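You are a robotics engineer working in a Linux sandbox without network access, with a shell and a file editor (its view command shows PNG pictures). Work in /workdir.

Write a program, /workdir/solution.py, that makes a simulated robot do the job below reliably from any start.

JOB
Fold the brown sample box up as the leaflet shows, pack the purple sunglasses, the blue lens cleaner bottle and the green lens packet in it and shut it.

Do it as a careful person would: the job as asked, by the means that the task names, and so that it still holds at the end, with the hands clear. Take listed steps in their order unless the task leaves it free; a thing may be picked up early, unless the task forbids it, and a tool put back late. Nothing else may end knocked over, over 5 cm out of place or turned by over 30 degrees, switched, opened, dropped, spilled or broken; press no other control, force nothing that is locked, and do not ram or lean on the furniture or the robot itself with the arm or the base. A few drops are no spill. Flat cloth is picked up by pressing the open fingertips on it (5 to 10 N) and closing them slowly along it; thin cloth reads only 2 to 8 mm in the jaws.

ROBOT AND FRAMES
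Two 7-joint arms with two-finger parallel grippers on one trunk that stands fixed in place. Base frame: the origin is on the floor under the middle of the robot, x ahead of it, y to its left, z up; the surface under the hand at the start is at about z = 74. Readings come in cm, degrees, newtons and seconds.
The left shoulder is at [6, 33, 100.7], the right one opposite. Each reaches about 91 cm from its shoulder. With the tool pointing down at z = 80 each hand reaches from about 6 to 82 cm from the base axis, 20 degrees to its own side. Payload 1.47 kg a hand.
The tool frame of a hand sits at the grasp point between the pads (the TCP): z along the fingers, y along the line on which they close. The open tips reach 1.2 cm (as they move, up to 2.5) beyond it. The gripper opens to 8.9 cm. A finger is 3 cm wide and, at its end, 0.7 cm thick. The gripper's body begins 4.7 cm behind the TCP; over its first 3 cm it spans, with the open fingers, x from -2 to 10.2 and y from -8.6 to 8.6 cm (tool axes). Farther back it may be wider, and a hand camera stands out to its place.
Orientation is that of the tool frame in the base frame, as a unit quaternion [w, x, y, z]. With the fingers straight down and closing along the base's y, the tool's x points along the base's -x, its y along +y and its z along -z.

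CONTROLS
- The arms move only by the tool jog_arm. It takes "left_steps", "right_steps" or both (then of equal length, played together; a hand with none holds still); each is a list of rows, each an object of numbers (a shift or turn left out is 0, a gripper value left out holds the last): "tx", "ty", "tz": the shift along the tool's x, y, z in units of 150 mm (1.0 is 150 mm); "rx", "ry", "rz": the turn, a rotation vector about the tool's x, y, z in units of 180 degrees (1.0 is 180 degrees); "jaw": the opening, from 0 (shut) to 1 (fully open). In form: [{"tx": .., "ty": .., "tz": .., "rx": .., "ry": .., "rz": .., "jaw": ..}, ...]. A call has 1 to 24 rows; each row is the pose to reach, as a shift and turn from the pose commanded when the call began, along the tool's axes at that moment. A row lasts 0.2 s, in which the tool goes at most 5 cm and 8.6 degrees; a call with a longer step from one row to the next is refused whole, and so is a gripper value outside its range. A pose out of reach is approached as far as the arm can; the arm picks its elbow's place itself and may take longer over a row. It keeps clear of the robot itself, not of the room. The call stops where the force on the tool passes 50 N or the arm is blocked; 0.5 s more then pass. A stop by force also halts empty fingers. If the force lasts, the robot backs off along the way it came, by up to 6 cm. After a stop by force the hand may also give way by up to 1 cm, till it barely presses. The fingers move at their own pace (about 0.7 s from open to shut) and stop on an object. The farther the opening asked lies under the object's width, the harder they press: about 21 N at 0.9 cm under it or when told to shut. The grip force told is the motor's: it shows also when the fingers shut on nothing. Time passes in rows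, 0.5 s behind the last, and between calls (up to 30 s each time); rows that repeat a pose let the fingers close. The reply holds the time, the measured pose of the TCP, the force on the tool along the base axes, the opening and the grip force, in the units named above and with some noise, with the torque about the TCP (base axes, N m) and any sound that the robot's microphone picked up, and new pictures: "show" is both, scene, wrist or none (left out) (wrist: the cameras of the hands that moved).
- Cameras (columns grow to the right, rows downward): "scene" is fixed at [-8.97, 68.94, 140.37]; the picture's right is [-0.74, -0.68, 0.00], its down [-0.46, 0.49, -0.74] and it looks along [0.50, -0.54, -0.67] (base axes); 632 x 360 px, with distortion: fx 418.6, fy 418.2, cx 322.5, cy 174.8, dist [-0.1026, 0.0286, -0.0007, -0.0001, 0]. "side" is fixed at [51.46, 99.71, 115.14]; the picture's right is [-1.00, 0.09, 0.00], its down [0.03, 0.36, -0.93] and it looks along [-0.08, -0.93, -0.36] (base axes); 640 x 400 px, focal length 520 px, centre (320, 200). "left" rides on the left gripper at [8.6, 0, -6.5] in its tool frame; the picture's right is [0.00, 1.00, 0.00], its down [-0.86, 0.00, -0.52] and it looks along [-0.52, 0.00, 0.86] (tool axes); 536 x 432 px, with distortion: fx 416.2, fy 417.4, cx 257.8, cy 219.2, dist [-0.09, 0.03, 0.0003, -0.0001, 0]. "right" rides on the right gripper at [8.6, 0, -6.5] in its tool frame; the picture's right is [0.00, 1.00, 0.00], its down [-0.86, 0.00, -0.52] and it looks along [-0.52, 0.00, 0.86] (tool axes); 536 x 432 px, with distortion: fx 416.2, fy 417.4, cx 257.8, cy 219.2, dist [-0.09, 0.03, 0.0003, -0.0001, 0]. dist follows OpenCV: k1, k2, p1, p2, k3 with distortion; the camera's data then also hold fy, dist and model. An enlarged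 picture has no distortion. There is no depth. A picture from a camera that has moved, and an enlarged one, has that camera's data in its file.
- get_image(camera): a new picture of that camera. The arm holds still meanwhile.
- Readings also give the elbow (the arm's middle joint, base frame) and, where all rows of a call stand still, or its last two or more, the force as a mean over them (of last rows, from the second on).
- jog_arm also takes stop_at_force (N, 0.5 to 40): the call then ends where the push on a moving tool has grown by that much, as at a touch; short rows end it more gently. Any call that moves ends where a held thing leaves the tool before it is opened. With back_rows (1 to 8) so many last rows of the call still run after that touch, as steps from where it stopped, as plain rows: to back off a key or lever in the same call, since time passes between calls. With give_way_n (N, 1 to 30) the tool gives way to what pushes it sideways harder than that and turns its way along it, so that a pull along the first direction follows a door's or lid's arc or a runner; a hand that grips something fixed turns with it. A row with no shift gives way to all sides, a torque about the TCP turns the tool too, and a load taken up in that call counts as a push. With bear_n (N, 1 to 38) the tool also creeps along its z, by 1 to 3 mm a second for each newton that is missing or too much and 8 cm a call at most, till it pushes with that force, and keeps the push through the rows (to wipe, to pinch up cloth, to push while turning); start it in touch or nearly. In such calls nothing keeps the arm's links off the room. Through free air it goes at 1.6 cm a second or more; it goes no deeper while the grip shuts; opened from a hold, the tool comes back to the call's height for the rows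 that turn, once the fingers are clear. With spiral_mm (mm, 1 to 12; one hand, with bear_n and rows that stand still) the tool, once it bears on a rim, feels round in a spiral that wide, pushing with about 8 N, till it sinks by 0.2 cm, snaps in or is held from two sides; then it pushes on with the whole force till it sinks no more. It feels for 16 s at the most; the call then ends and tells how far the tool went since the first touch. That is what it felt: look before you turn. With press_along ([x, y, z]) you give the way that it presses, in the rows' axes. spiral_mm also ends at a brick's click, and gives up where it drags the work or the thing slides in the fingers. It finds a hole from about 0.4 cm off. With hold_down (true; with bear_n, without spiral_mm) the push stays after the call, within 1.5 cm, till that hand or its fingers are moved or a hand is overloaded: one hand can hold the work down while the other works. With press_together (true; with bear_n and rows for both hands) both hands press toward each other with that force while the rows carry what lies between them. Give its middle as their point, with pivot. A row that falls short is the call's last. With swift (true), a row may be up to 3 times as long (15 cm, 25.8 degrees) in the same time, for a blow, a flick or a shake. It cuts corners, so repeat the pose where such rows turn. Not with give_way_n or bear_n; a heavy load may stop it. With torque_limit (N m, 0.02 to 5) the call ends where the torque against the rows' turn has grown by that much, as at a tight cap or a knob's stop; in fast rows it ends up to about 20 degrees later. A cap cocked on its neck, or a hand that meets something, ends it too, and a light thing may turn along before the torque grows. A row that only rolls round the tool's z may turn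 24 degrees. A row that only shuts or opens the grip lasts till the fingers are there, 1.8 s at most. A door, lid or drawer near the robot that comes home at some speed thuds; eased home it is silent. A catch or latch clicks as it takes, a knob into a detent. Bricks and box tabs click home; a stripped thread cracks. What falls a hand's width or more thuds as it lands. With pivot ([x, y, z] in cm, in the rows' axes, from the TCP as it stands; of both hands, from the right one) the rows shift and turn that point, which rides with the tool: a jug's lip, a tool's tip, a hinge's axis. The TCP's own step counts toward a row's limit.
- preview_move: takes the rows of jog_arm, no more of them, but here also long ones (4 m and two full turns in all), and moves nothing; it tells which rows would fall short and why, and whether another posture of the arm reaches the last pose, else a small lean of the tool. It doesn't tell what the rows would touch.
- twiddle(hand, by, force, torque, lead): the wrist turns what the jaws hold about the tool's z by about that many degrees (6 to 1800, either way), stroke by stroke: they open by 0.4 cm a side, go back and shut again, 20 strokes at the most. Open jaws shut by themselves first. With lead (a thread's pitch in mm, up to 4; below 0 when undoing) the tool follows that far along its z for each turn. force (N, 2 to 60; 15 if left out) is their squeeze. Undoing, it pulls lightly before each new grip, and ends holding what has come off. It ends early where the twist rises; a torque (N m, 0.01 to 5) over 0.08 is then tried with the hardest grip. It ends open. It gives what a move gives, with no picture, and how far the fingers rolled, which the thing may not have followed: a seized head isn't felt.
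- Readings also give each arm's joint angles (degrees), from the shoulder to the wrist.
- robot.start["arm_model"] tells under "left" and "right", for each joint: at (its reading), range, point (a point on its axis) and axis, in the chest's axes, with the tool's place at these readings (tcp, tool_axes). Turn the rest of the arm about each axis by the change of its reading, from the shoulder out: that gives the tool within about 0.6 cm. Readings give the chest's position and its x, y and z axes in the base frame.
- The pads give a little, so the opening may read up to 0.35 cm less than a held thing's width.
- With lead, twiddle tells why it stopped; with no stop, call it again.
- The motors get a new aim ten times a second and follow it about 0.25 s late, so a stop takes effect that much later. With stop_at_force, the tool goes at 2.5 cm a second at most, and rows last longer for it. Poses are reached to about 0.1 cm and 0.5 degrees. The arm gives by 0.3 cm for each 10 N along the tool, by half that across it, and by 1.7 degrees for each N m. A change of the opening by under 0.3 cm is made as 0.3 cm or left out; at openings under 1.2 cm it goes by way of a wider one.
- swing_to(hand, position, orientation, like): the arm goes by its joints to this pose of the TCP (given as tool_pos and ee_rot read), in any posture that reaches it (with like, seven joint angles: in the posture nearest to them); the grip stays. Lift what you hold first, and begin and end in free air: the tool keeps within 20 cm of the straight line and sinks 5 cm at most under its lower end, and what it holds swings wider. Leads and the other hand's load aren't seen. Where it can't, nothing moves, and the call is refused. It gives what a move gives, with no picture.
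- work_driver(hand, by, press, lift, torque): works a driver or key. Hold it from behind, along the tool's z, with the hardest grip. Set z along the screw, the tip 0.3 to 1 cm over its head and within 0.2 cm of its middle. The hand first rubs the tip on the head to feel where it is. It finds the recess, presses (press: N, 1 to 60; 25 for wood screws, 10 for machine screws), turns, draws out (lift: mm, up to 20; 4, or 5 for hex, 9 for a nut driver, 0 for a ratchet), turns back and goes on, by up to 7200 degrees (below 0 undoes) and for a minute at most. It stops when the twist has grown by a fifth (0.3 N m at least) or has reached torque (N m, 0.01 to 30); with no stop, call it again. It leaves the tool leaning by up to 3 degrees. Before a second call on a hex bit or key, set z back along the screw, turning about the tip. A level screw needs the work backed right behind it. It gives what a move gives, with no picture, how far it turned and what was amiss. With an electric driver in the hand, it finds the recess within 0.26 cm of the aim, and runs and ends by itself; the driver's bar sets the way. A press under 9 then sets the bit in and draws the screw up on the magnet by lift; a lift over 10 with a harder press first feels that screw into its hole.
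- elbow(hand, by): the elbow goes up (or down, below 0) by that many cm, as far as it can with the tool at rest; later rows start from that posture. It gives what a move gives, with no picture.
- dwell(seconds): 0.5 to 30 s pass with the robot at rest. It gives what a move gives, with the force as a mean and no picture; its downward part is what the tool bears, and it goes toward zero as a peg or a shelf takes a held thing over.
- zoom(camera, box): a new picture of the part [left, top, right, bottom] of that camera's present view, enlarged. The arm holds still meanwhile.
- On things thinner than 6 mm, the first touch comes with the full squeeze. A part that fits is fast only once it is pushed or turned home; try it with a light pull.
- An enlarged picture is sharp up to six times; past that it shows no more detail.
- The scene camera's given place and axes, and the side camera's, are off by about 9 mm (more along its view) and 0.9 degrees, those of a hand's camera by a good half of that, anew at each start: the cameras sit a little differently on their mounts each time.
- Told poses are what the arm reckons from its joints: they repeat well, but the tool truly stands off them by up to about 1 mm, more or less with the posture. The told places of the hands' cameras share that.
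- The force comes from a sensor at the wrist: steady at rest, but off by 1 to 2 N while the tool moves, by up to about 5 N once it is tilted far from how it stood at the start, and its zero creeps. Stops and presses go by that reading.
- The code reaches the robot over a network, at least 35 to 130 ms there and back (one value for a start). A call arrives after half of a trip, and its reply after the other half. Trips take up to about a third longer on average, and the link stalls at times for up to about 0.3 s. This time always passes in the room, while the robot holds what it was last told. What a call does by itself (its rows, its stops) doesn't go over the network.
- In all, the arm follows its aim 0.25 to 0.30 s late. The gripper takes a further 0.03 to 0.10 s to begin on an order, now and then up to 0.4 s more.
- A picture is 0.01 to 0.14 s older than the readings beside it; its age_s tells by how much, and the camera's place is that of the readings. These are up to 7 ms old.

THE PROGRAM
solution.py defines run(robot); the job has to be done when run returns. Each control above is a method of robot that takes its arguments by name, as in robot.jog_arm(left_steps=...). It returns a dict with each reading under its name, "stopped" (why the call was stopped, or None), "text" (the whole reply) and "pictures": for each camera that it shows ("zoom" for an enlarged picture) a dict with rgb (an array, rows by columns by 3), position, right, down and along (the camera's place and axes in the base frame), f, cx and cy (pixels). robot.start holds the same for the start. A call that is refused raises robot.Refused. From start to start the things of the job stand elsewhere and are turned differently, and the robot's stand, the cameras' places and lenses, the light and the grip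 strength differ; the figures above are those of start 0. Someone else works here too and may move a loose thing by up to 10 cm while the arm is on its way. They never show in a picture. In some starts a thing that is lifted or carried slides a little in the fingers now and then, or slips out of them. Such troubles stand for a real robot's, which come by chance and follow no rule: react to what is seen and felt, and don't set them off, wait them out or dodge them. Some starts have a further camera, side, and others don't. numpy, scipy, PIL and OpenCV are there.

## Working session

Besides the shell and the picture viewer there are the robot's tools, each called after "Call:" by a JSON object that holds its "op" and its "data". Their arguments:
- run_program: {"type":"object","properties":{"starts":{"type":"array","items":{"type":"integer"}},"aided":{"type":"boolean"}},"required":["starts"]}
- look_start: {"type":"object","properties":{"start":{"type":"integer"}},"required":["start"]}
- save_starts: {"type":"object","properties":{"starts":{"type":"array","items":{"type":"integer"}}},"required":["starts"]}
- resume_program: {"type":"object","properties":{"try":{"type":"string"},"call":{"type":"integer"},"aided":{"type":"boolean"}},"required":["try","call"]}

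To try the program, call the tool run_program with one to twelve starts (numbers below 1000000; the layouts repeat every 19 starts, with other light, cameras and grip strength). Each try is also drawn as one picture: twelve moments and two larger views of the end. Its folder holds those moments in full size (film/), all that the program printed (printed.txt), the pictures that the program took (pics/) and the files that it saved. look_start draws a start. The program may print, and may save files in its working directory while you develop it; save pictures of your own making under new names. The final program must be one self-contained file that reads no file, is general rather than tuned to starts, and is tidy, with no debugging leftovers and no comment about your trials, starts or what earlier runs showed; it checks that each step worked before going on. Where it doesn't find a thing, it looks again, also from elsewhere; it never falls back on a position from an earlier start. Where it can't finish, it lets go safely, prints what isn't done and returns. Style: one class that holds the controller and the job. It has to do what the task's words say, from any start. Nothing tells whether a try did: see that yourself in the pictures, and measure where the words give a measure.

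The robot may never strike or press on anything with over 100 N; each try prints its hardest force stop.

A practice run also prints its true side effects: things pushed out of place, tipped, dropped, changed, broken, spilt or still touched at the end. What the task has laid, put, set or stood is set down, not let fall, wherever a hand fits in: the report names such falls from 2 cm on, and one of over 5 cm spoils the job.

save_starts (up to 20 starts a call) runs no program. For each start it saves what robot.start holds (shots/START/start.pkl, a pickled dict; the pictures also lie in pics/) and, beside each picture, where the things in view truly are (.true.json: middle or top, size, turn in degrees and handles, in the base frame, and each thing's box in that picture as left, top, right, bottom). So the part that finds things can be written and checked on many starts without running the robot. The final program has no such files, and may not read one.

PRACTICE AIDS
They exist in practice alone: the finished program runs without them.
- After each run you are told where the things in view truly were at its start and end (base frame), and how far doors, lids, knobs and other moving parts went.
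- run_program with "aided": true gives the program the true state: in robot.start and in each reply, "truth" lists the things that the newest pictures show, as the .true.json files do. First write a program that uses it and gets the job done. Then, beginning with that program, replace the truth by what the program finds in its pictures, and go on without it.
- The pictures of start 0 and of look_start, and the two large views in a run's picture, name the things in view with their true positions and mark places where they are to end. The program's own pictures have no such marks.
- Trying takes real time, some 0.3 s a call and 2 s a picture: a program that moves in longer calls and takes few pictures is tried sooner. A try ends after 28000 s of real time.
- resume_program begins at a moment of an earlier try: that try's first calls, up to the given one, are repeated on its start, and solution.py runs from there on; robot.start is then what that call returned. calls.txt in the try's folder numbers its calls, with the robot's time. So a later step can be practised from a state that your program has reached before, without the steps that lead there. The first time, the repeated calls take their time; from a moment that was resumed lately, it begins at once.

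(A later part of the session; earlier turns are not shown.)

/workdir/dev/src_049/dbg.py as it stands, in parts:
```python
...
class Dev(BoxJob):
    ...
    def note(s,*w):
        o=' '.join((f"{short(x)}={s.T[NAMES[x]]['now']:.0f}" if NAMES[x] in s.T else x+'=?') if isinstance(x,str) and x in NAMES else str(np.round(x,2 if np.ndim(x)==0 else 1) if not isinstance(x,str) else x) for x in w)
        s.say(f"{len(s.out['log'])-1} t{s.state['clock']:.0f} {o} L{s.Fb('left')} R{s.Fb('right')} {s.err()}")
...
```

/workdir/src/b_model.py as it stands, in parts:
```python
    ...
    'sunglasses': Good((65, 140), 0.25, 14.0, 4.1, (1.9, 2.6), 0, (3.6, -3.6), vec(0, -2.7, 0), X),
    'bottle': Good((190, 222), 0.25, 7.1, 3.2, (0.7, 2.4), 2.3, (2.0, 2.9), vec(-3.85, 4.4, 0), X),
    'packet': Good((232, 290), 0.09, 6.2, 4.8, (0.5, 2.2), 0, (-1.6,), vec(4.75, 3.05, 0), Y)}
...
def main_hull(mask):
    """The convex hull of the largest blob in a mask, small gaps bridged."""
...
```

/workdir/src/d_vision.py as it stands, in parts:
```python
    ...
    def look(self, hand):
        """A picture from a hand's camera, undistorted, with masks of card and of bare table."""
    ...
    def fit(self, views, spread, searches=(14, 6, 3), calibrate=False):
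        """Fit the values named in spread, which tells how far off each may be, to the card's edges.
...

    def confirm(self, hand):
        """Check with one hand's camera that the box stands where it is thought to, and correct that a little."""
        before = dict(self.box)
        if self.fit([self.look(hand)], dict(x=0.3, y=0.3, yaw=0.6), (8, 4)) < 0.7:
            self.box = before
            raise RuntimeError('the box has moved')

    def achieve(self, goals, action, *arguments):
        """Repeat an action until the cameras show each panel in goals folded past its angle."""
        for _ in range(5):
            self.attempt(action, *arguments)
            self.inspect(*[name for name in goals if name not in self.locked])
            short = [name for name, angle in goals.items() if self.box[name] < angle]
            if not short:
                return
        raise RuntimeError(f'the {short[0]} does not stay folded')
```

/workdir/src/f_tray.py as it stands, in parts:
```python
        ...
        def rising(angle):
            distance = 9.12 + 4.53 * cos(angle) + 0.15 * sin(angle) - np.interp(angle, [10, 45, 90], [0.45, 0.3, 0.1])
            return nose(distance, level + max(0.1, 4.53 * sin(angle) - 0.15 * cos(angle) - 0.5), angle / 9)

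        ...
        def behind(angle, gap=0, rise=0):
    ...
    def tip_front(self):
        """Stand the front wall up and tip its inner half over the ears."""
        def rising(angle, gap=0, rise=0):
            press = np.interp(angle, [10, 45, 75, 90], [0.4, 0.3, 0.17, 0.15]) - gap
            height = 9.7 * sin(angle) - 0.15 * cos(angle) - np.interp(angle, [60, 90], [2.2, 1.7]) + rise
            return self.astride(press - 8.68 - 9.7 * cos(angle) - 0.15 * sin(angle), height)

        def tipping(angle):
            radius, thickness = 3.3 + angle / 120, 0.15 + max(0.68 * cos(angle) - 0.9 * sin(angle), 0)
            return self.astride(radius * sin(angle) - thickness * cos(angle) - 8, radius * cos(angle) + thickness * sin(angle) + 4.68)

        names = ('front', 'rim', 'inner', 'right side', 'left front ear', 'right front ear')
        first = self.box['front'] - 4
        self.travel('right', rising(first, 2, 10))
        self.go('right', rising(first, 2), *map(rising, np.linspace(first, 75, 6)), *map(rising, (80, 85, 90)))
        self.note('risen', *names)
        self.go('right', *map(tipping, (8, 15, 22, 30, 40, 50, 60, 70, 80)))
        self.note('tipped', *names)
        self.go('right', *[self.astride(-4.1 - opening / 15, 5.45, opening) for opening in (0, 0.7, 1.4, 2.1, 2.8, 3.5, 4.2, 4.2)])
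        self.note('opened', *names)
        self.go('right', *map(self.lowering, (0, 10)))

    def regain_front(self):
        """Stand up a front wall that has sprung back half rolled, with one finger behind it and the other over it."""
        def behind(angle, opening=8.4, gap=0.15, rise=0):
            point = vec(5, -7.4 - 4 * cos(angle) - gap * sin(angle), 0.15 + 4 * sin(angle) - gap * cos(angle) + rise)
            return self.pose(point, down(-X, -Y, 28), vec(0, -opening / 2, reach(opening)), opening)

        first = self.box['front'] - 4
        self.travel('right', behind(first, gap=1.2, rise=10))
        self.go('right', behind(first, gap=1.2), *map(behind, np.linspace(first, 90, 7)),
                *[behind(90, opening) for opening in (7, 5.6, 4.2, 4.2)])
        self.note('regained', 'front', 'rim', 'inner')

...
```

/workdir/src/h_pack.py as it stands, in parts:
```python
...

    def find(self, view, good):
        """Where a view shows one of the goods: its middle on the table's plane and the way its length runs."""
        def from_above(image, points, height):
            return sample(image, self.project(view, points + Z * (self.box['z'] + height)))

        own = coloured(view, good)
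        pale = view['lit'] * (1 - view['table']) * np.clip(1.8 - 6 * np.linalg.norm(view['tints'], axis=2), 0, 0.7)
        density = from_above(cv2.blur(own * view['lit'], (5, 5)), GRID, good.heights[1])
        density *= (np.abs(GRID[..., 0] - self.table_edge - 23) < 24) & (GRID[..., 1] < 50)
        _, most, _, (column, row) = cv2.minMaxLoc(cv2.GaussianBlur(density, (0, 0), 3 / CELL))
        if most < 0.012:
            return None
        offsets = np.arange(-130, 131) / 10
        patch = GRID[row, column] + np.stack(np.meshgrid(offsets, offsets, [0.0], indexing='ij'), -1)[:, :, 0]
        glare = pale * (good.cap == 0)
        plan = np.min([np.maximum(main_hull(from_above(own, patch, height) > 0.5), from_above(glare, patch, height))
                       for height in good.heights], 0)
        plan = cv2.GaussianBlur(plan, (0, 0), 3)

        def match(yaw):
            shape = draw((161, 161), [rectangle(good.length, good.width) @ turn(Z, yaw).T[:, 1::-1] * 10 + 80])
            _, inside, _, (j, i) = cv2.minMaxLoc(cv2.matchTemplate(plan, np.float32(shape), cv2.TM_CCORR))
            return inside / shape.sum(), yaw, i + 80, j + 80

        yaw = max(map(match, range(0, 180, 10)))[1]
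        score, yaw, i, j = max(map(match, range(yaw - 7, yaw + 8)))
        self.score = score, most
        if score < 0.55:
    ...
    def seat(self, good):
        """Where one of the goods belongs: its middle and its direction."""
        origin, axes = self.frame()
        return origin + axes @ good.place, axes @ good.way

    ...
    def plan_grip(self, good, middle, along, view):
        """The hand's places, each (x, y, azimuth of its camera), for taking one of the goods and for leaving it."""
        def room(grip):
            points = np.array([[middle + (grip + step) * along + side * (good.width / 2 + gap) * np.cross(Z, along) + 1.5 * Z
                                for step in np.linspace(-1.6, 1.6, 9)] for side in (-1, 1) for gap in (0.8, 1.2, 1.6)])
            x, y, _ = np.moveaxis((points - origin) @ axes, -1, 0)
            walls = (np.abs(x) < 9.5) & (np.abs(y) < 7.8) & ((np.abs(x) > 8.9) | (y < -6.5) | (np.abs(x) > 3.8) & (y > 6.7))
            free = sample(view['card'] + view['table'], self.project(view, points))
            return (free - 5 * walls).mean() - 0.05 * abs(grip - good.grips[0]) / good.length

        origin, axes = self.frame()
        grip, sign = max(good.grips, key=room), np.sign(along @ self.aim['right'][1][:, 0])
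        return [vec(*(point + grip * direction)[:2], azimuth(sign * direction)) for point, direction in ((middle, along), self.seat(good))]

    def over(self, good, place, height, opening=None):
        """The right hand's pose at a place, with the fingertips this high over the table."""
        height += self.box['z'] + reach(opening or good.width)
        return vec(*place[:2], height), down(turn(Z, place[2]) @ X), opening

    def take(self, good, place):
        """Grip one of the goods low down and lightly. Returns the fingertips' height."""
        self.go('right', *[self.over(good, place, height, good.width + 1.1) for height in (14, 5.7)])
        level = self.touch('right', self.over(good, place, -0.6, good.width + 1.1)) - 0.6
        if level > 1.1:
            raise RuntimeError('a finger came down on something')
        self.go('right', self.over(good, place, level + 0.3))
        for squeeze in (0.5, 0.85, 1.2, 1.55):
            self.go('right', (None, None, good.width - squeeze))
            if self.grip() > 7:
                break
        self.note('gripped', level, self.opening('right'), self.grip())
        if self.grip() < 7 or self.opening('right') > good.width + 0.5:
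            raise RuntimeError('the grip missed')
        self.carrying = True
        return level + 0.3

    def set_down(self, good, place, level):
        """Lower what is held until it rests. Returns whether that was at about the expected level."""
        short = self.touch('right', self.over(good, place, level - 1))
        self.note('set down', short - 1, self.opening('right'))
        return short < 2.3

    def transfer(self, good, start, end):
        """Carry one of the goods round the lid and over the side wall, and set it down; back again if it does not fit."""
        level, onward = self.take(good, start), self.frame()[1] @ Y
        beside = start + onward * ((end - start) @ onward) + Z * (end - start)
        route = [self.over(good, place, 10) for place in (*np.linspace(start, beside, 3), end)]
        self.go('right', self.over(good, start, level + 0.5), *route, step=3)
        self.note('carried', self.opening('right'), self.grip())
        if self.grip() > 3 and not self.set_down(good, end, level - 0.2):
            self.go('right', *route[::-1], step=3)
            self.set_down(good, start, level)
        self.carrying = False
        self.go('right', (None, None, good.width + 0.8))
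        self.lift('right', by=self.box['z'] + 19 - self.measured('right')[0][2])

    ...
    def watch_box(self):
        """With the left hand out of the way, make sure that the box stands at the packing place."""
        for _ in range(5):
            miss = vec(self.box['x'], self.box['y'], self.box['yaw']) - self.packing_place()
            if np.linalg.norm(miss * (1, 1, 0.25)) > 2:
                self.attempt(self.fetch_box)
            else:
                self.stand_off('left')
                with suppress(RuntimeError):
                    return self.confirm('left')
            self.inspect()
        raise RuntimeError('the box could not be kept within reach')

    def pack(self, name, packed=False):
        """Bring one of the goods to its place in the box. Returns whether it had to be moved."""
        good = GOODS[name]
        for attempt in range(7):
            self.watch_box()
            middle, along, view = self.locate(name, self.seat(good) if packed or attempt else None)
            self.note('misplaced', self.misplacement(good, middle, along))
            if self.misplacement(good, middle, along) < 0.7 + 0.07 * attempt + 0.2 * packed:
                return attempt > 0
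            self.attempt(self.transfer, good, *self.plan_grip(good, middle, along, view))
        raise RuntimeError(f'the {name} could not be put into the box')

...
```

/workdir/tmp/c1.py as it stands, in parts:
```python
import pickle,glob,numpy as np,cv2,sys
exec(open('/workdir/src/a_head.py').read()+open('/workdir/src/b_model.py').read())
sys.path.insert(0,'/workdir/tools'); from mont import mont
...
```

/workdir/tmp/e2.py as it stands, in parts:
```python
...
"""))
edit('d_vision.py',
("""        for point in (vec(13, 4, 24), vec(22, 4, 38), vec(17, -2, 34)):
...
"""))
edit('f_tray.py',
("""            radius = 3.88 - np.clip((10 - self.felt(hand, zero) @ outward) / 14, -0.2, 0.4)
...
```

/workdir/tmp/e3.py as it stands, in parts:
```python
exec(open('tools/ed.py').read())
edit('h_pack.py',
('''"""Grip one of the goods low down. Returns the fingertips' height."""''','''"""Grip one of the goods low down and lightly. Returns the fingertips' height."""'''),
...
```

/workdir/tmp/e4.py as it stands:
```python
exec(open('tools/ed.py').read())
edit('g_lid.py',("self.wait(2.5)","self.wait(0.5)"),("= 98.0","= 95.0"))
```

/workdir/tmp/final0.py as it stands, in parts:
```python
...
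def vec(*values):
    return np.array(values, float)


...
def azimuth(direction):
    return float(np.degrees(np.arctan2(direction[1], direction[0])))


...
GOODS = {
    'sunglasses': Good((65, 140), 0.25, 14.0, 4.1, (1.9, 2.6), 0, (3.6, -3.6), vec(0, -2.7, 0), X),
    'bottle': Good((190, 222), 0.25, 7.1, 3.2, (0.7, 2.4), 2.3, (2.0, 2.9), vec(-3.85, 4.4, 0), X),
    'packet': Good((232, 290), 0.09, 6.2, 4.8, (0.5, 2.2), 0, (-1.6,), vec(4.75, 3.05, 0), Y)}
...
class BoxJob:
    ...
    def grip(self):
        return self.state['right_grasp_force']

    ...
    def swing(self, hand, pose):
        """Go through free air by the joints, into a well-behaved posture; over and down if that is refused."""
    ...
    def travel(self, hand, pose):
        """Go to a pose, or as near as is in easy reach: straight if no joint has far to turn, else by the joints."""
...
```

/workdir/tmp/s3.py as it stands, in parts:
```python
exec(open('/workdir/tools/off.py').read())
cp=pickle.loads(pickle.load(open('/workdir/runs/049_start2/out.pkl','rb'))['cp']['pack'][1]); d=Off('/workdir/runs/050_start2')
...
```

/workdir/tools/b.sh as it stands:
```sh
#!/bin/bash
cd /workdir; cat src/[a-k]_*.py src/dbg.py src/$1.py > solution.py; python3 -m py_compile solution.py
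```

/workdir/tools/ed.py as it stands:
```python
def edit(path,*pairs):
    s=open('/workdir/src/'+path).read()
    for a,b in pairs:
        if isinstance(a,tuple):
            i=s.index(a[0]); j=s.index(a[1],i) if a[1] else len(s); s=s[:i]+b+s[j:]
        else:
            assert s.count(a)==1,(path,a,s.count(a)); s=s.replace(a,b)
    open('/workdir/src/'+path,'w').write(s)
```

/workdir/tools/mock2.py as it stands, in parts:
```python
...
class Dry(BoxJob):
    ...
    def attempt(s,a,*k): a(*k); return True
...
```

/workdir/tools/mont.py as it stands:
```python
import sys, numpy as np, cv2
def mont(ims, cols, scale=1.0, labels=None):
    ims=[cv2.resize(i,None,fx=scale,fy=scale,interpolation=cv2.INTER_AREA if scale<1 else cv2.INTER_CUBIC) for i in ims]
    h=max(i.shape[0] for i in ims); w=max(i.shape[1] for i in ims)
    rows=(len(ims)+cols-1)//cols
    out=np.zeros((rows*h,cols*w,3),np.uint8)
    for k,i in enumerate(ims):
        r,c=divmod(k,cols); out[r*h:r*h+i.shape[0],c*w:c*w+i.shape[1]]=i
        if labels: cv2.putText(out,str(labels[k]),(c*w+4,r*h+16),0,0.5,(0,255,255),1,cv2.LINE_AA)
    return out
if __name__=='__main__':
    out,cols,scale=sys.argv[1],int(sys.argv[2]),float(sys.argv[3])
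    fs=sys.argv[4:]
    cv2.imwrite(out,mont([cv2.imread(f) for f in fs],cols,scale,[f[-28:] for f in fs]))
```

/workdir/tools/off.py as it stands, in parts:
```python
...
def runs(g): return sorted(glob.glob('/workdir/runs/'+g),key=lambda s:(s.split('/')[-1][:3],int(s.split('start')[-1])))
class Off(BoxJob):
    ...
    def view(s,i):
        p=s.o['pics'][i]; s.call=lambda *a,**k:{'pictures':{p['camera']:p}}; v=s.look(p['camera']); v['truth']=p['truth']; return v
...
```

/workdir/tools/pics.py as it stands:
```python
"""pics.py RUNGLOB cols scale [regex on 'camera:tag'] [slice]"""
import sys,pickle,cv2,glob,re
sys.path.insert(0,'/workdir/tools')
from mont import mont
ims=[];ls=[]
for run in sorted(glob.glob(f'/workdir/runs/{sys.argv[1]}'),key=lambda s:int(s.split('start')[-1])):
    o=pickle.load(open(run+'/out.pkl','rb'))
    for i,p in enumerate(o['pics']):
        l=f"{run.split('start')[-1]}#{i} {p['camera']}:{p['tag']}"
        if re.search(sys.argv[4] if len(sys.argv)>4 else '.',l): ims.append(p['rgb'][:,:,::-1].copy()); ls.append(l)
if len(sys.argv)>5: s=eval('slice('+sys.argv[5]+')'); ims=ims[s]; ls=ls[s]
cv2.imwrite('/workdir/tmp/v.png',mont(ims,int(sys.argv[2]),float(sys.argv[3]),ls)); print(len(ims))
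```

```bash
cd /workdir && grep -n "GOODS = " src/*.py; python3 - <<'E'
exec(open('tools/ed.py').read())
edit('f_tray.py',("self.travel('right', behind(first, gap=1.2, rise=10))","self.swing('right', behind(first, gap=1.2, rise=10))"),
("self.travel('right', rising(first, 2, 10))","self.swing('right', rising(first, 2, 10))"))
edit('b_model.py',("(2.0, 2.9), vec(-3.85","(2.0, 2.9, 0.6, -0.8, -2.0), vec(-3.85"))
edit('h_pack.py',
("""        plan = np.min([np.maximum(main_hull(from_above(own, patch, height) > 0.5), from_above(glare, patch, height))
                       for height in good.heights], 0)
""","""        plan = np.min([np.maximum(main_hull(from_above(own, patch, height) > 0.5), from_above(glare - 0.5, patch, height) + 0.5)
                       for height in good.heights], 0)
"""),
("- 0.05 * abs(grip - good.grips[0]) / good.length","- 0.15 * abs(grip - good.grips[0]) / good.length"),
(("        return [vec(*(point + grip * direction)","    def over("),
'''        (place, way), final = self.seat(good), max(grip, good.grips[0], key=abs)
        return vec(*(middle + grip * along)[:2], azimuth(sign * along)), vec(*(place + final * way)[:2], azimuth(sign * way))

'''),
("    def take(self, good, place):\n        \"\"\"Grip one of the goods low down and lightly.","    def take(self, good, middle, place):\n        \"\"\"Grip one of the goods low down and lightly, and see that it lies as before."),
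("""            raise RuntimeError('the grip missed')
""","""            raise RuntimeError('the grip missed')
        found = self.find(self.look('right'), good)
        self.note('held', found[0] - middle if found else 'None', self.score)
        if found and np.linalg.norm(found[0] - middle) > 1.3:
            raise RuntimeError('it was moved before the grip')
"""),
("    def transfer(self, good, start, end):","    def transfer(self, good, middle, start, end):"),
("self.take(good, start)","self.take(good, middle, start)"),
("if self.grip() > 3 and not self.set_down(good, end, level - 0.2):","if self.grip() > 3 and not (self.stands('left') and self.set_down(good, end, level - 0.2)):"),
("""                with suppress(RuntimeError):
                    return self.confirm('left')
""","""                if self.stands('left'):
                    return
"""),
("self.attempt(self.transfer, good, *self.plan_grip","self.attempt(self.transfer, good, middle, *self.plan_grip"))
edit('d_vision.py',(("    def confirm(self, hand):","    def achieve("),
'''    def stands(self, hand):
        """Whether one hand's camera shows the box where it is thought to be; that place is corrected a little."""
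        before = dict(self.box)
        if self.fit([self.look(hand)], dict(x=0.3, y=0.3, yaw=0.6), (8, 4)) > 0.7:
            return True
        self.box = before
        return False

    def confirm(self, hand):
        if not self.stands(hand):
            raise RuntimeError('the box has moved')

'''))
E
tools/b.sh t4; python3 tools/mock2.py '35.6,15;40,20;46.6,18' "d.box.update(front=51,rim=52)" regain_front; for r in runs/05[135]_*; do echo $r $(grep " miss " $r/log.txt | tail -1 | sed 's/.*\] \[\(.*\)\] L.*/\1/'); done | awk '{printf "%s(%s,%s) ",$1,$2 $3,$4}'; sed -i 's/final, /final, /' src/h_pack.py; grep -n "final" src/h_pack.py
```

```text
src/b_model.py:37:GOODS = {
== 35.6,15 4 calls 8 s
== 40,20 4 calls 8 s
== 46.6,18 4 calls 8 s
runs/051_start1(44.816.5,-90.) runs/051_start10(40.823.,-90.) runs/051_start3(45.424.,-90.) runs/051_start8(40.817.,-90.) runs/053_start19(36.515.,-90.) runs/053_start22(45.422.5,-90.) runs/053_start24(36.518.,-90.) runs/053_start25(36.515.,-90.) runs/053_start28(44.815.,-90.) runs/053_start30(36.516.,-90.) runs/055_start21(36.523.,-90.) runs/055_start23(36.515.,-90.) runs/055_start26(36.515.,-90.) runs/055_start31(36.515.,-90.) runs/055_start32(40.420.,-90.) runs/055_start33(44.816.,-90.) 80:        (place, way), final = self.seat(good), max(grip, good.grips[0], key=abs)
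81:        return vec(*(middle + grip * along)[:2], azimuth(sign * along)), vec(*(place + final * way)[:2], azimuth(sign * way))
```

```bash
cd /workdir && sed -i 's/0.6, -0.8, -2.0)/0.6, -0.8, -1.9)/' src/b_model.py && tools/b.sh t4 && sed -n 160,166p runs/055_start23/calls.txt; grep CHECK runs/055_start31/log.txt
```

```text
160 328.4 s swing_to
161 330.4 s jog_arm
162 330.5 s get_image
163 330.6 s get_image
164 332.3 s jog_arm
165 336.3 s swing_to
166 337.5 s jog_arm
CHECKPOINT lay_out 40
CHECKPOINT fold_sides 119
CHECKPOINT fold_front 183
CHECKPOINT fold_lid 276
```

Call:
{"op": "resume_program", "data": {"try": "055_start23", "call": 158, "aided": true}}

```text
start 23: the program ran to its end; ended at 573 s after 124 calls; force stops 1, the hardest at 50 N; side effects: none; picture: runs/056_start23/film.png
truly, at the start (base frame, cm): brown sample box middle [37.3, 5.5, 74.1], turned -91.0 degrees; purple sunglasses middle [44.3, -25.6, 76.3], turned 115.0 degrees; brown sample box inside top [37.5, 5.5, 74.3], turned -91.0 degrees; blue lens cleaner bottle middle [53.9, -26.3, 75.6], turned 118.0 degrees; green lens packet middle [50.3, -18.5, 75.4], turned 109.0 degrees; brown sample box back wall middle [47.0, 5.3, 74.1], turned to -0.0 degrees (shut 90.0, open 0.0); brown sample box lid middle [56.1, 5.2, 74.1], turned to 0.0 degrees (shut 90.0, open 0.0); brown sample box left back ear middle [47.1, 16.7, 74.1], turned to 0.0 degrees (shut 90.0, open 0.0); brown sample box right back ear middle [46.8, -6.1, 74.1], turned to 0.0 degrees (shut 90.0, open 0.0); brown sample box left side middle [37.5, 16.9, 74.1], turned to 0.0 degrees (shut 90.0, open 0.0); brown sample box right side middle [37.1, -6.0, 74.1], turned to 0.0 degrees (shut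 90.0, open 0.0); brown sample box left lid wing middle [56.6, 15.6, 74.1], turned to 0.0 degrees (shut 90.0, open 0.0); brown sample box right lid wing middle [56.3, -5.2, 74.1], turned to 0.0 degrees (shut 90.0, open 0.0); brown sample box front wall middle [27.6, 5.6, 74.1], turned to -0.0 degrees (shut 90.0, open 0.0); brown sample box lid flap middle [64.8, 5.1, 74.1], turned to 0.0 degrees (shut 90.0, open 0.0); purple sunglasses inner arm middle [43.5, -26.4, 75.2], turned to -0.0 degrees (shut 0.0, open 86.0)
truly, at the end (base frame, cm): brown sample box middle [38.1, 12.2, 74.1], turned -89.0 degrees; purple sunglasses middle [44.3, -25.6, 76.3], turned 115.0 degrees; brown sample box inside top [38.3, 12.2, 74.3], turned -89.0 degrees; blue lens cleaner bottle middle [53.9, -26.3, 75.6], turned 118.0 degrees; green lens packet middle [50.3, -18.5, 75.4], turned 109.0 degrees; brown sample box left lid wing middle [53.4, 20.9, 82.8], turned to 93.7 degrees (shut 90.0, open 0.0); brown sample box right lid wing middle [53.6, 3.7, 82.8], turned to 94.0 degrees (shut 90.0, open 0.0); brown sample box lid flap middle [59.7, 12.4, 87.5], turned to 49.7 degrees (shut 90.0, open 0.0); brown sample box lid middle [54.4, 12.3, 81.3], turned to 0.2 degrees (shut 90.0, open 0.0); brown sample box left back ear middle [45.1, 18.9, 76.4], turned to 89.4 degrees (shut 90.0, open 0.0); brown sample box right back ear middle [45.0, 5.6, 76.4], turned to 94.2 degrees (shut 90.0, open 0.0); brown sample box left side middle [38.0, 21.3, 76.4], turned to 89.2 degrees (shut 90.0, open 0.0); brown sample box right side middle [38.2, 3.0, 76.4], turned to 89.2 degrees (shut 90.0, open 0.0); brown sample box back wall middle [47.3, 12.2, 75.6], turned to 38.9 degrees (shut 90.0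, open 0.0); brown sample box left front ear middle [30.9, 18.4, 76.4], turned to 89.6 degrees (shut 90.0, open 0.0); brown sample box right front ear middle [31.1, 5.8, 76.4], turned to 89.6 degrees (shut 90.0, open 0.0)
truly, parts that move: brown sample box back wall turns from 90 (shut) to 0 (open) degrees: -0 at the start, -1.4 to 84.3 on the way, 38.9 at the end; brown sample box lid turns from 90 (shut) to 0 (open) degrees: 0 at the start, -0.5 to 9.1 on the way, 0.2 at the end; brown sample box left back ear turns from 90 (shut) to 0 (open) degrees: 0 at the start, -56.1 to 159.1 on the way, 89.4 at the end; brown sample box right back ear turns from 90 (shut) to 0 (open) degrees: 0 at the start, -49.1 to 159.9 on the way, 94.2 at the end; brown sample box left side turns from 90 (shut) to 0 (open) degrees: 0 at the start, 0 to 153.8 on the way, 89.2 at the end; brown sample box right side turns from 90 (shut) to 0 (open) degrees: 0 at the start, 0 to 151.9 on the way, 89.2 at the end; brown sample box left lid wing turns from 90 (shut) to 0 (open) degrees: 0 at the start, -0.3 to 172 on the way, 93.7 at the end; brown sample box right lid wing turns from 90 (shut) to 0 (open) degrees: 0 at the start, 0 to 172 on the way, 94 at the end
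```

Call:
{"op": "resume_program", "data": {"try": "055_start31", "call": 276, "aided": true}}

```text
start 31: the program ran to its end; ended at 708 s after 95 calls; force stops 0; side effects: none; picture: runs/057_start31/film.png
truly, at the start (base frame, cm): brown sample box middle [41.1, 20.2, 74.1], turned -124.0 degrees; purple sunglasses middle [45.7, -18.7, 76.3], turned -84.0 degrees; brown sample box inside top [41.2, 20.1, 74.3], turned -124.0 degrees; blue lens cleaner bottle middle [36.9, -14.9, 75.6], turned -81.0 degrees; green lens packet middle [37.6, -23.4, 75.4], turned -90.0 degrees; purple sunglasses outer arm middle [46.7, -18.9, 74.8], turned to 0.6 degrees (shut 0.0, open 86.0); goods tray middle [40.8, -19.1, 74.5], turned -85.0 degrees; brown sample box back wall middle [49.1, 14.8, 74.1], turned to -0.0 degrees (shut 90.0, open 0.0); brown sample box right side middle [34.7, 10.7, 74.1], turned to 0.0 degrees (shut 90.0, open 0.0); brown sample box front wall middle [33.0, 25.6, 74.1], turned to -0.0 degrees (shut 90.0, open 0.0); brown sample box left side middle [47.4, 29.7, 74.1], turned to 0.0 degrees (shut 90.0, open 0.0); brown sample box right back ear middle [42.7, 5.4, 74.1], turned to 0.0 degrees (shut 90.0, open 0.0); brown sample box wall top middle [30.9, 27.1, 74.1], turned to -0.0 degrees (shut 90.0, open 0.0); brown sample box left back ear middle [55.4, 24.3, 74.1], turned to 0.0 degrees (shut 90.0, open 0.0); brown sample box right front ear middle [26.5, 16.3, 74.1], turned to -0.0 degrees (shut 90.0, open 0.0); brown sample box right lid wing middle [51.2, 1.0, 74.1], turned to 0.0 degrees (shut 90.0, open 0.0)
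truly, at the end (base frame, cm): brown sample box middle [38.3, 11.9, 74.1], turned -91.0 degrees; purple sunglasses middle [35.6, 12.2, 76.1], turned -91.0 degrees; brown sample box inside top [38.4, 11.9, 74.3], turned -91.0 degrees; blue lens cleaner bottle middle [42.8, 14.4, 75.4], turned 179.0 degrees; green lens packet middle [41.7, 6.9, 75.2], turned -91.0 degrees; brown sample box right lid wing middle [53.5, 3.0, 82.9], turned to 91.5 degrees (shut 90.0, open 0.0); brown sample box lid middle [54.5, 11.6, 81.4], turned to 0.1 degrees (shut 90.0, open 0.0); brown sample box lid flap middle [59.9, 11.5, 87.6], turned to 49.3 degrees (shut 90.0, open 0.0); brown sample box right back ear middle [45.1, 5.1, 76.4], turned to 93.2 degrees (shut 90.0, open 0.0); brown sample box back wall middle [47.4, 11.7, 75.6], turned to 39.3 degrees (shut 90.0, open 0.0); brown sample box right side middle [38.1, 2.7, 76.4], turned to 89.6 degrees (shut 90.0, open 0.0); brown sample box left lid wing middle [53.8, 20.2, 82.9], turned to 93.6 degrees (shut 90.0, open 0.0); brown sample box left back ear middle [45.3, 18.3, 76.4], turned to 92.6 degrees (shut 90.0, open 0.0); brown sample box wall top middle [31.2, 12.0, 78.7], turned to 87.6 degrees (shut 90.0, open 0.0); purple sunglasses inner arm middle [36.6, 12.5, 75.0], turned to -0.0 degrees (shut 0.0, open 86.0); purple sunglasses outer arm middle [36.6, 11.9, 74.6], turned to 0.7 degrees (shut 0.0, open 86.0)
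truly, parts that move: purple sunglasses outer arm turns from 0 (shut) to 86 (open) degrees: 0.6 at the start, 0.4 to 1 on the way, 0.7 at the end; brown sample box back wall turns from 90 (shut) to 0 (open) degrees: -0 at the start, -1.4 to 85.9 on the way, 39.3 at the end; brown sample box right side turns from 90 (shut) to 0 (open) degrees: 0 at the start, 0 to 150.4 on the way, 89.6 at the end; brown sample box front wall turns from 90 (shut) to 0 (open) degrees: -0 at the start, -0 to 91.3 on the way, 89.4 at the end; brown sample box left side turns from 90 (shut) to 0 (open) degrees: 0 at the start, 0 to 153.7 on the way, 90.4 at the end; brown sample box right back ear turns from 90 (shut) to 0 (open) degrees: 0 at the start, -43.6 to 160.3 on the way, 93.2 at the end; brown sample box wall top turns from 90 (shut) to 0 (open) degrees: -0 at the start, -0 to 98.3 on the way, 87.6 at the end; brown sample box left back ear turns from 90 (shut) to 0 (open) degrees: 0 at the start, -55.7 to 157.6 on the way, 92.6 at the end
transfer is broken off: it was moved before the grip
```

```bash
cd /workdir && cut -c1-170 runs/056_start23/log.txt | head -24; echo; cut -c1-150 runs/057_start31/log.txt | grep -v "fit#.* [01].[09]"; python3 tools/pics.py 057_start31 5 0.55 . '0,20'
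```

```text
  fit#1 0.98 e(0.34,0.01,-0.2) front=47/51 rim=67/53 inner=31/43 ls=91/89 lfe=83/87 lbe=97/85 rs=90/89 rfe=84/86 rbe=98/94
  fit#2 1.00 e(0.37,-0.01,-0.1) 
14 t348 regained front=86 rim=53 inner=43 L[-3  0 29] R[ 1 -1 -1] e(-0.13,-0.01,-1.1)
15 t350 low front=89 rim=85 inner=67 L[-2  0 29] R[0 0 3] e(-0.13,-0.01,-1.1)
17 t356 shut front=90 rim=70 inner=110 0.97 L[ 1 -1 28] R[-4  3 -7] e(0.07,0.19,-1.1) tilt1
   !! 21 heard: click, click
22 t366 ease 2 front=91 rim=89 inner=90 L[ 5 -2 23] R[0 0 0] e(-0.03,0.39,0.9) tilt1
  fit#4 1.00 e(0.36,0.05,0.3) front=88/89 rim=90/89 inner=90/90 ls=91/89 lfe=90/90 lbe=89/85 rs=90/89 rfe=90/90 rbe=98/94
CHECKPOINT fold_front 137
  fit#5 1.00 e(0.32,0.03,0.2) 
42 t402 tipped back=-1 lid=0 0.97 L[0 0 0] R[ 0  0 -1] e(0.30,0.00,0.0) tilt16
44 t404 down back=-1 lid=9 lw=4 L[-1  0 -2] R[1 1 2] e(-0.10,0.00,0.0) tilt2
45 t407 swept back=-1 lid=9 lw=3 L[0 1 0] R[ 2 -2  8] e(0.10,-0.10,0.0) tilt1
  fit#7 0.99 e(0.19,0.05,0.2) back=41/41 lid=1/0 lbe=87/89 rbe=98/94
  fit#8 0.99 e(0.24,-0.04,0.4) 
64 t449 pinched back=84 lid=0 rw=0 0.29 L[-1 -4 28] R[2 1 1] e(0.24,-0.04,0.4)
67 t457 bent back=38 lid=-0 rw=60 L[-1 -3 27] R[0 0 0] e(0.24,-0.04,0.4)
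72 t471 creased back=83 lid=5 rw=172 0.65 L[-1 -2 27] R[4 1 0] e(0.14,-0.04,0.4)
  fit#10 0.99 e(0.20,0.01,0.3) back=41/41 lid=1/0 lbe=87/89 rbe=98/94
  fit#11 0.99 e(0.17,0.12,0.2) 
90 t506 pinched back=84 lid=0 lw=-0 0.29 L[-1  1  1] R[ 5 -4 27] e(0.17,0.02,-0.8)
93 t515 bent back=38 lid=-0 lw=60 L[0 0 0] R[ 4 -4 27] e(0.17,0.02,-0.8)
98 t528 creased back=82 lid=6 lw=172 0.65 L[-4  1  0] R[ 4 -4 27] e(0.17,0.02,-0.8)
  fit#13 1.00 e(0.18,0.06,-0.2) back=40/42 lid=2/0 lbe=88/89 rbe=98/94

  seen#2 sunglasses err(-0.09,0.11,-1) score 0.87 0.13 true in box [30.6  7.9  2.2] yaw 7 tilt 1
6 t574 misplaced 32.7 L[0 0 0] R[0 0 0] e(-0.16,0.01,0.0)
10 t582 gripped 0.37 4.12 15.9 L[0 0 0] R[-1  0  0] e(-0.16,0.01,0.0)
11 t582 held [ 0.5 -0.7  0. ] [0.6 0.1] L[0 0 0] R[-1  0  0] e(-0.16,0.01,0.0)
12 t587 carried 4.12 16.2 L[0 0 0] R[-1  0 -1] e(-0.16,0.01,0.0)
15 t595 set down -0.03 4.12 L[0 0 0] R[-1  0  0] e(-0.15,0.01,0.1)
  seen#6 sunglasses err(-0.20,-0.00,0) score 0.86 0.12 true in box [-0.3 -2.7  2. ] yaw 0 tilt 1
22 t602 misplaced 0.16 L[0 0 0] R[-1  0  0] e(-0.14,0.01,0.1)
  seen#9 bottle err(-0.36,0.01,-1) score 0.86 0.18 true in box [26.9 -0.9  1.5] yaw 10 tilt 0
28 t608 misplaced 36.55 L[0 0 0] R[-1  0 -1] e(-0.14,-0.01,0.1)
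32 t617 gripped 0.42 3.2 15.6 L[0 0 0] R[0 0 3] e(-0.14,-0.01,0.1)
33 t617 held [5.9 0.7 0. ] [0.9 0.2] L[0 0 0] R[0 0 3] e(-0.14,-0.01,0.1)
33 t617 TROUBLE transfer it was moved before the grip L[0 0 0] R[0 0 3] e(-0.14,-0.01,0.1)
  seen bottle None
  seen#14 bottle err(-0.25,0.10,2) score 0.85 0.17 true in box [26.3  4.7  1.5] yaw 7 tilt 0
44 t633 misplaced 34.69 L[0 0 0] R[0 0 0] e(-0.14,-0.01,0.1)
48 t642 gripped 0.38 3.24 16.4 L[0 0 0] R[-1  0  0] e(-0.14,-0.01,0.1)
49 t642 held [-0.1  0.   0. ] [0.8 0.1] L[0 0 0] R[-1  0  0] e(-0.14,-0.01,0.1)
51 t649 carried 3.2 16.4 L[0 0 0] R[ 0  0 -1] e(-0.14,-0.01,0.1)
54 t657 set down -0.0 3.2 L[0 0 0] R[-1  0 -1] e(-0.15,-0.00,0.1)
  seen#18 bottle err(-0.15,-0.12,0) score 0.83 0.17 true in box [-2.5  4.5  1.3] yaw -90 tilt 0
61 t664 misplaced 0.11 L[0 0 0] R[-1  0 -1] e(-0.14,-0.02,0.1)
  seen#21 packet err(-0.40,0.10,0) score 0.84 0.32 true in box [35.4 -0.1  1.3] yaw 1 tilt 0
67 t670 misplaced 30.78 L[0 0 0] R[0 0 0] e(-0.14,-0.02,0.1)
71 t680 gripped 0.42 4.72 15.5 L[ 0 -1  0] R[-1  0  0] e(-0.14,-0.02,0.1)
72 t680 held [0.1 0.  0. ] [0.7 0.2] L[ 0 -1  0] R[-1  0  0] e(-0.14,-0.02,0.1)
73 t684 carried 4.72 15.4 L[0 0 0] R[0 0 0] e(-0.14,-0.02,0.1)
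76 t692 set down -0.03 4.72 L[0 0 0] R[-1  0  0] e(-0.14,0.01,0.2)
  seen#25 packet err(-0.50,0.12,3) score 0.78 0.26 true in box [4.9 3.5 1.1] yaw 0 tilt 0
83 t698 misplaced 0.24 L[ 0 -1  0] R[-1  0  0] e(-0.15,-0.03,0.2)
  seen#27 sunglasses err(-0.20,-0.00,0) score 0.86 0.12 true in box [-0.3 -2.7  2. ] yaw 0 tilt 1
87 t702 misplaced 0.19 L[ 0 -1  0] R[-1  0 -1] e(-0.17,-0.01,0.1)
  seen#29 bottle err(-0.05,-0.12,0) score 0.83 0.17 true in box [-2.6  4.5  1.3] yaw -90 tilt 0
91 t704 misplaced 0.15 L[0 0 0] R[-1  0  0] e(-0.17,-0.03,0.2)
  seen#31 packet err(-0.50,0.11,2) score 0.78 0.25 true in box [4.9 3.5 1.1] yaw 0 tilt 0
95 t708 misplaced 0.22 L[0 0 0] R[-1  0  0] e(-0.17,-0.00,0.2)
CHECKPOINT pack_goods 371
20
```

View /workdir/tmp/v.png

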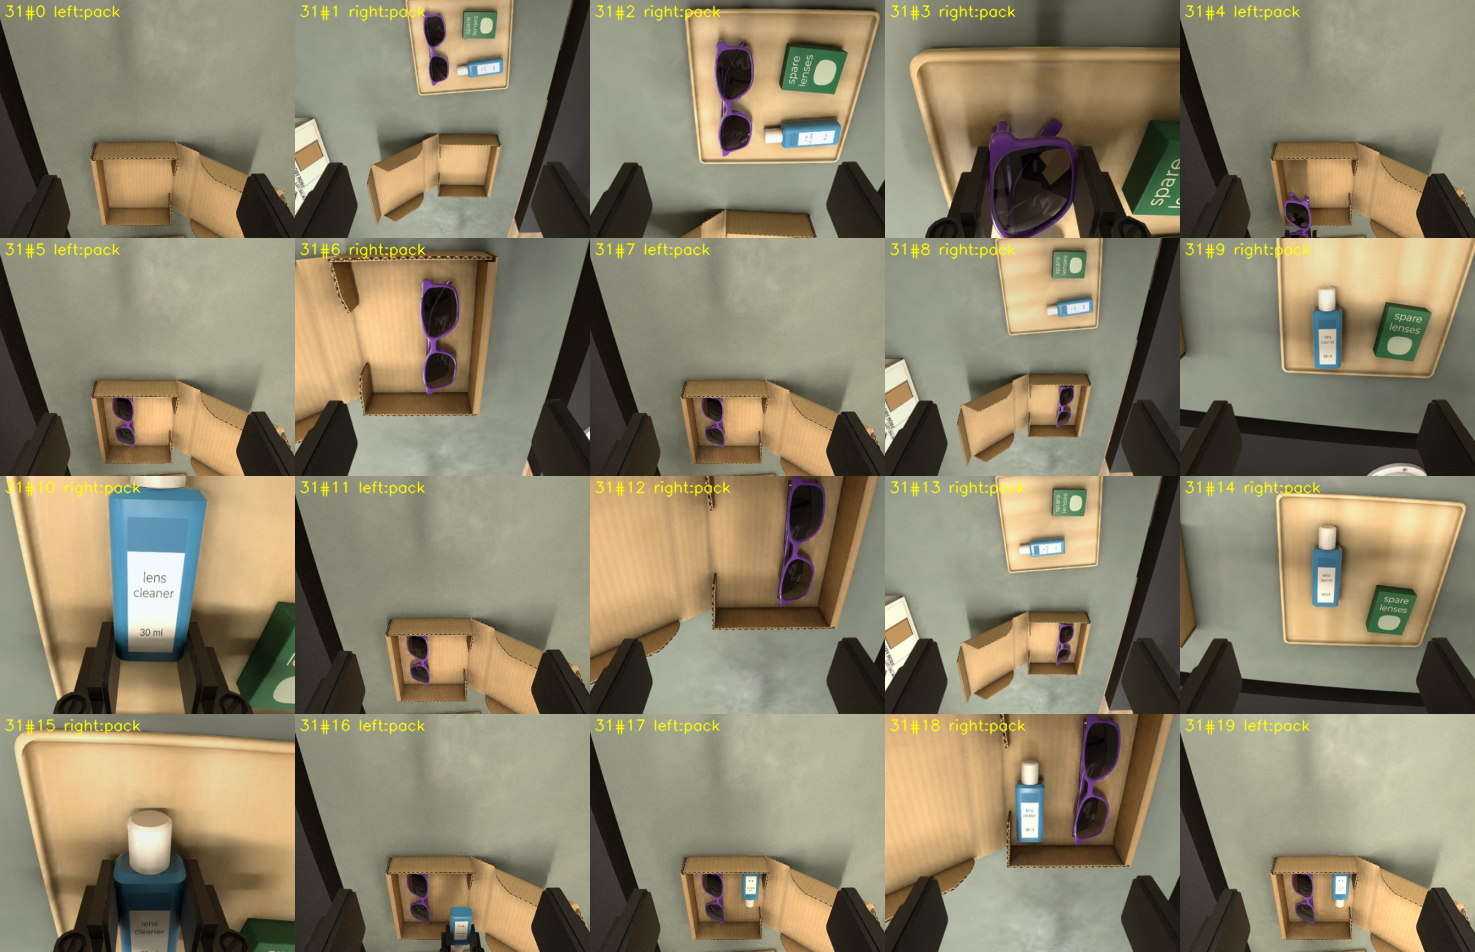

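```bash
cd /workdir && python3 - <<'E'
exec(open('tools/ed.py').read())
edit('h_pack.py',
("""    def find(self, view, good):
        \"\"\"Where a view shows one of the goods: its middle on the table's plane and the way its length runs.\"\"\"
""","""    def find(self, view, good, expected=None):
        \"\"\"Where a view shows one of the goods: its middle on the table's plane and the way its length runs.

        What lies outside of the view counts half; of equally good places, the one nearest to the expected wins.
        \"\"\"
"""),
("""        plan = cv2.GaussianBlur(plan, (0, 0), 3)
""","""        plan = cv2.GaussianBlur(plan, (0, 0), 3)
        doubt = 0 if expected is None else 0.006 * np.linalg.norm((patch[80:-80, 80:-80] - expected)[..., :2], axis=2)
"""),
("""            _, inside, _, (j, i) = cv2.minMaxLoc(cv2.matchTemplate(plan, np.float32(shape), cv2.TM_CCORR))
            return inside / shape.sum(), yaw, i + 80, j + 80
""","""            _, inside, _, (j, i) = cv2.minMaxLoc(cv2.matchTemplate(plan, np.float32(shape / shape.sum()), cv2.TM_CCORR) - doubt)
            return inside, yaw, i + 80, j + 80
"""),
("found = self.find(self.look('right'), good)\n        self.note('held'","found = self.find(self.look('right'), good, middle)\n        self.note('held'"),
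("np.linalg.norm(found[0] - middle) > 1.3:","abs((found[0] - middle) @ self.aim['right'][1][:, 0]) > 1.6:"),
("for squeeze in (0.5, 0.85, 1.2, 1.55):","for squeeze in np.arange(0.5, good.width - 1.3, 0.35):"))
E
cat > tmp/q.py <<'E'
exec(open('tools/off.py').read())
r=runs('057_start31')[0]; d=Off(r); vars(d).update(pickle.loads(d.o['cp']['pack_goods'][1]))
for i,k in ((3,'sunglasses'),(10,'bottle'),(15,'bottle'),(22,'packet')):
    v=d.view(i); t=v['truth'][{'sunglasses':'purple sunglasses','bottle':'blue lens cleaner bottle','packet':'green lens packet'}[k]]
    m=vec(*t['centre']); t0=time.time(); f=d.find(v,GOODS[k],m); print(k,f,m,d.score,time.time()-t0)
E
python3 tmp/q.py; tools/b.sh t3
```

```text
sunglasses (array([ 46. , -19.5,  74. ]), array([-0.02,  1.  ,  0.  ])) [ 45.6 -18.6  76.3] (0.6215992063989394, 0.052074868232011795) 0.09333992004394531
bottle (array([ 41.3, -14.4,  74. ]), array([0.99, 0.14, 0.  ])) [ 42.5 -14.4  75.6] (0.8674057152748108, 0.15779687464237213) 0.08974051475524902
bottle (array([ 41.1, -14.5,  74. ]), array([0.99, 0.14, 0.  ])) [ 42.6 -14.5  75.6] (0.7549520168304443, 0.051133595407009125) 0.08930516242980957
packet (array([ 37.4, -23.3,  74. ]), array([ 1.  , -0.03,  0.  ])) [ 37.6 -23.4  75.4] (0.709874510927825, 0.23233294486999512) 0.08771634101867676
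```

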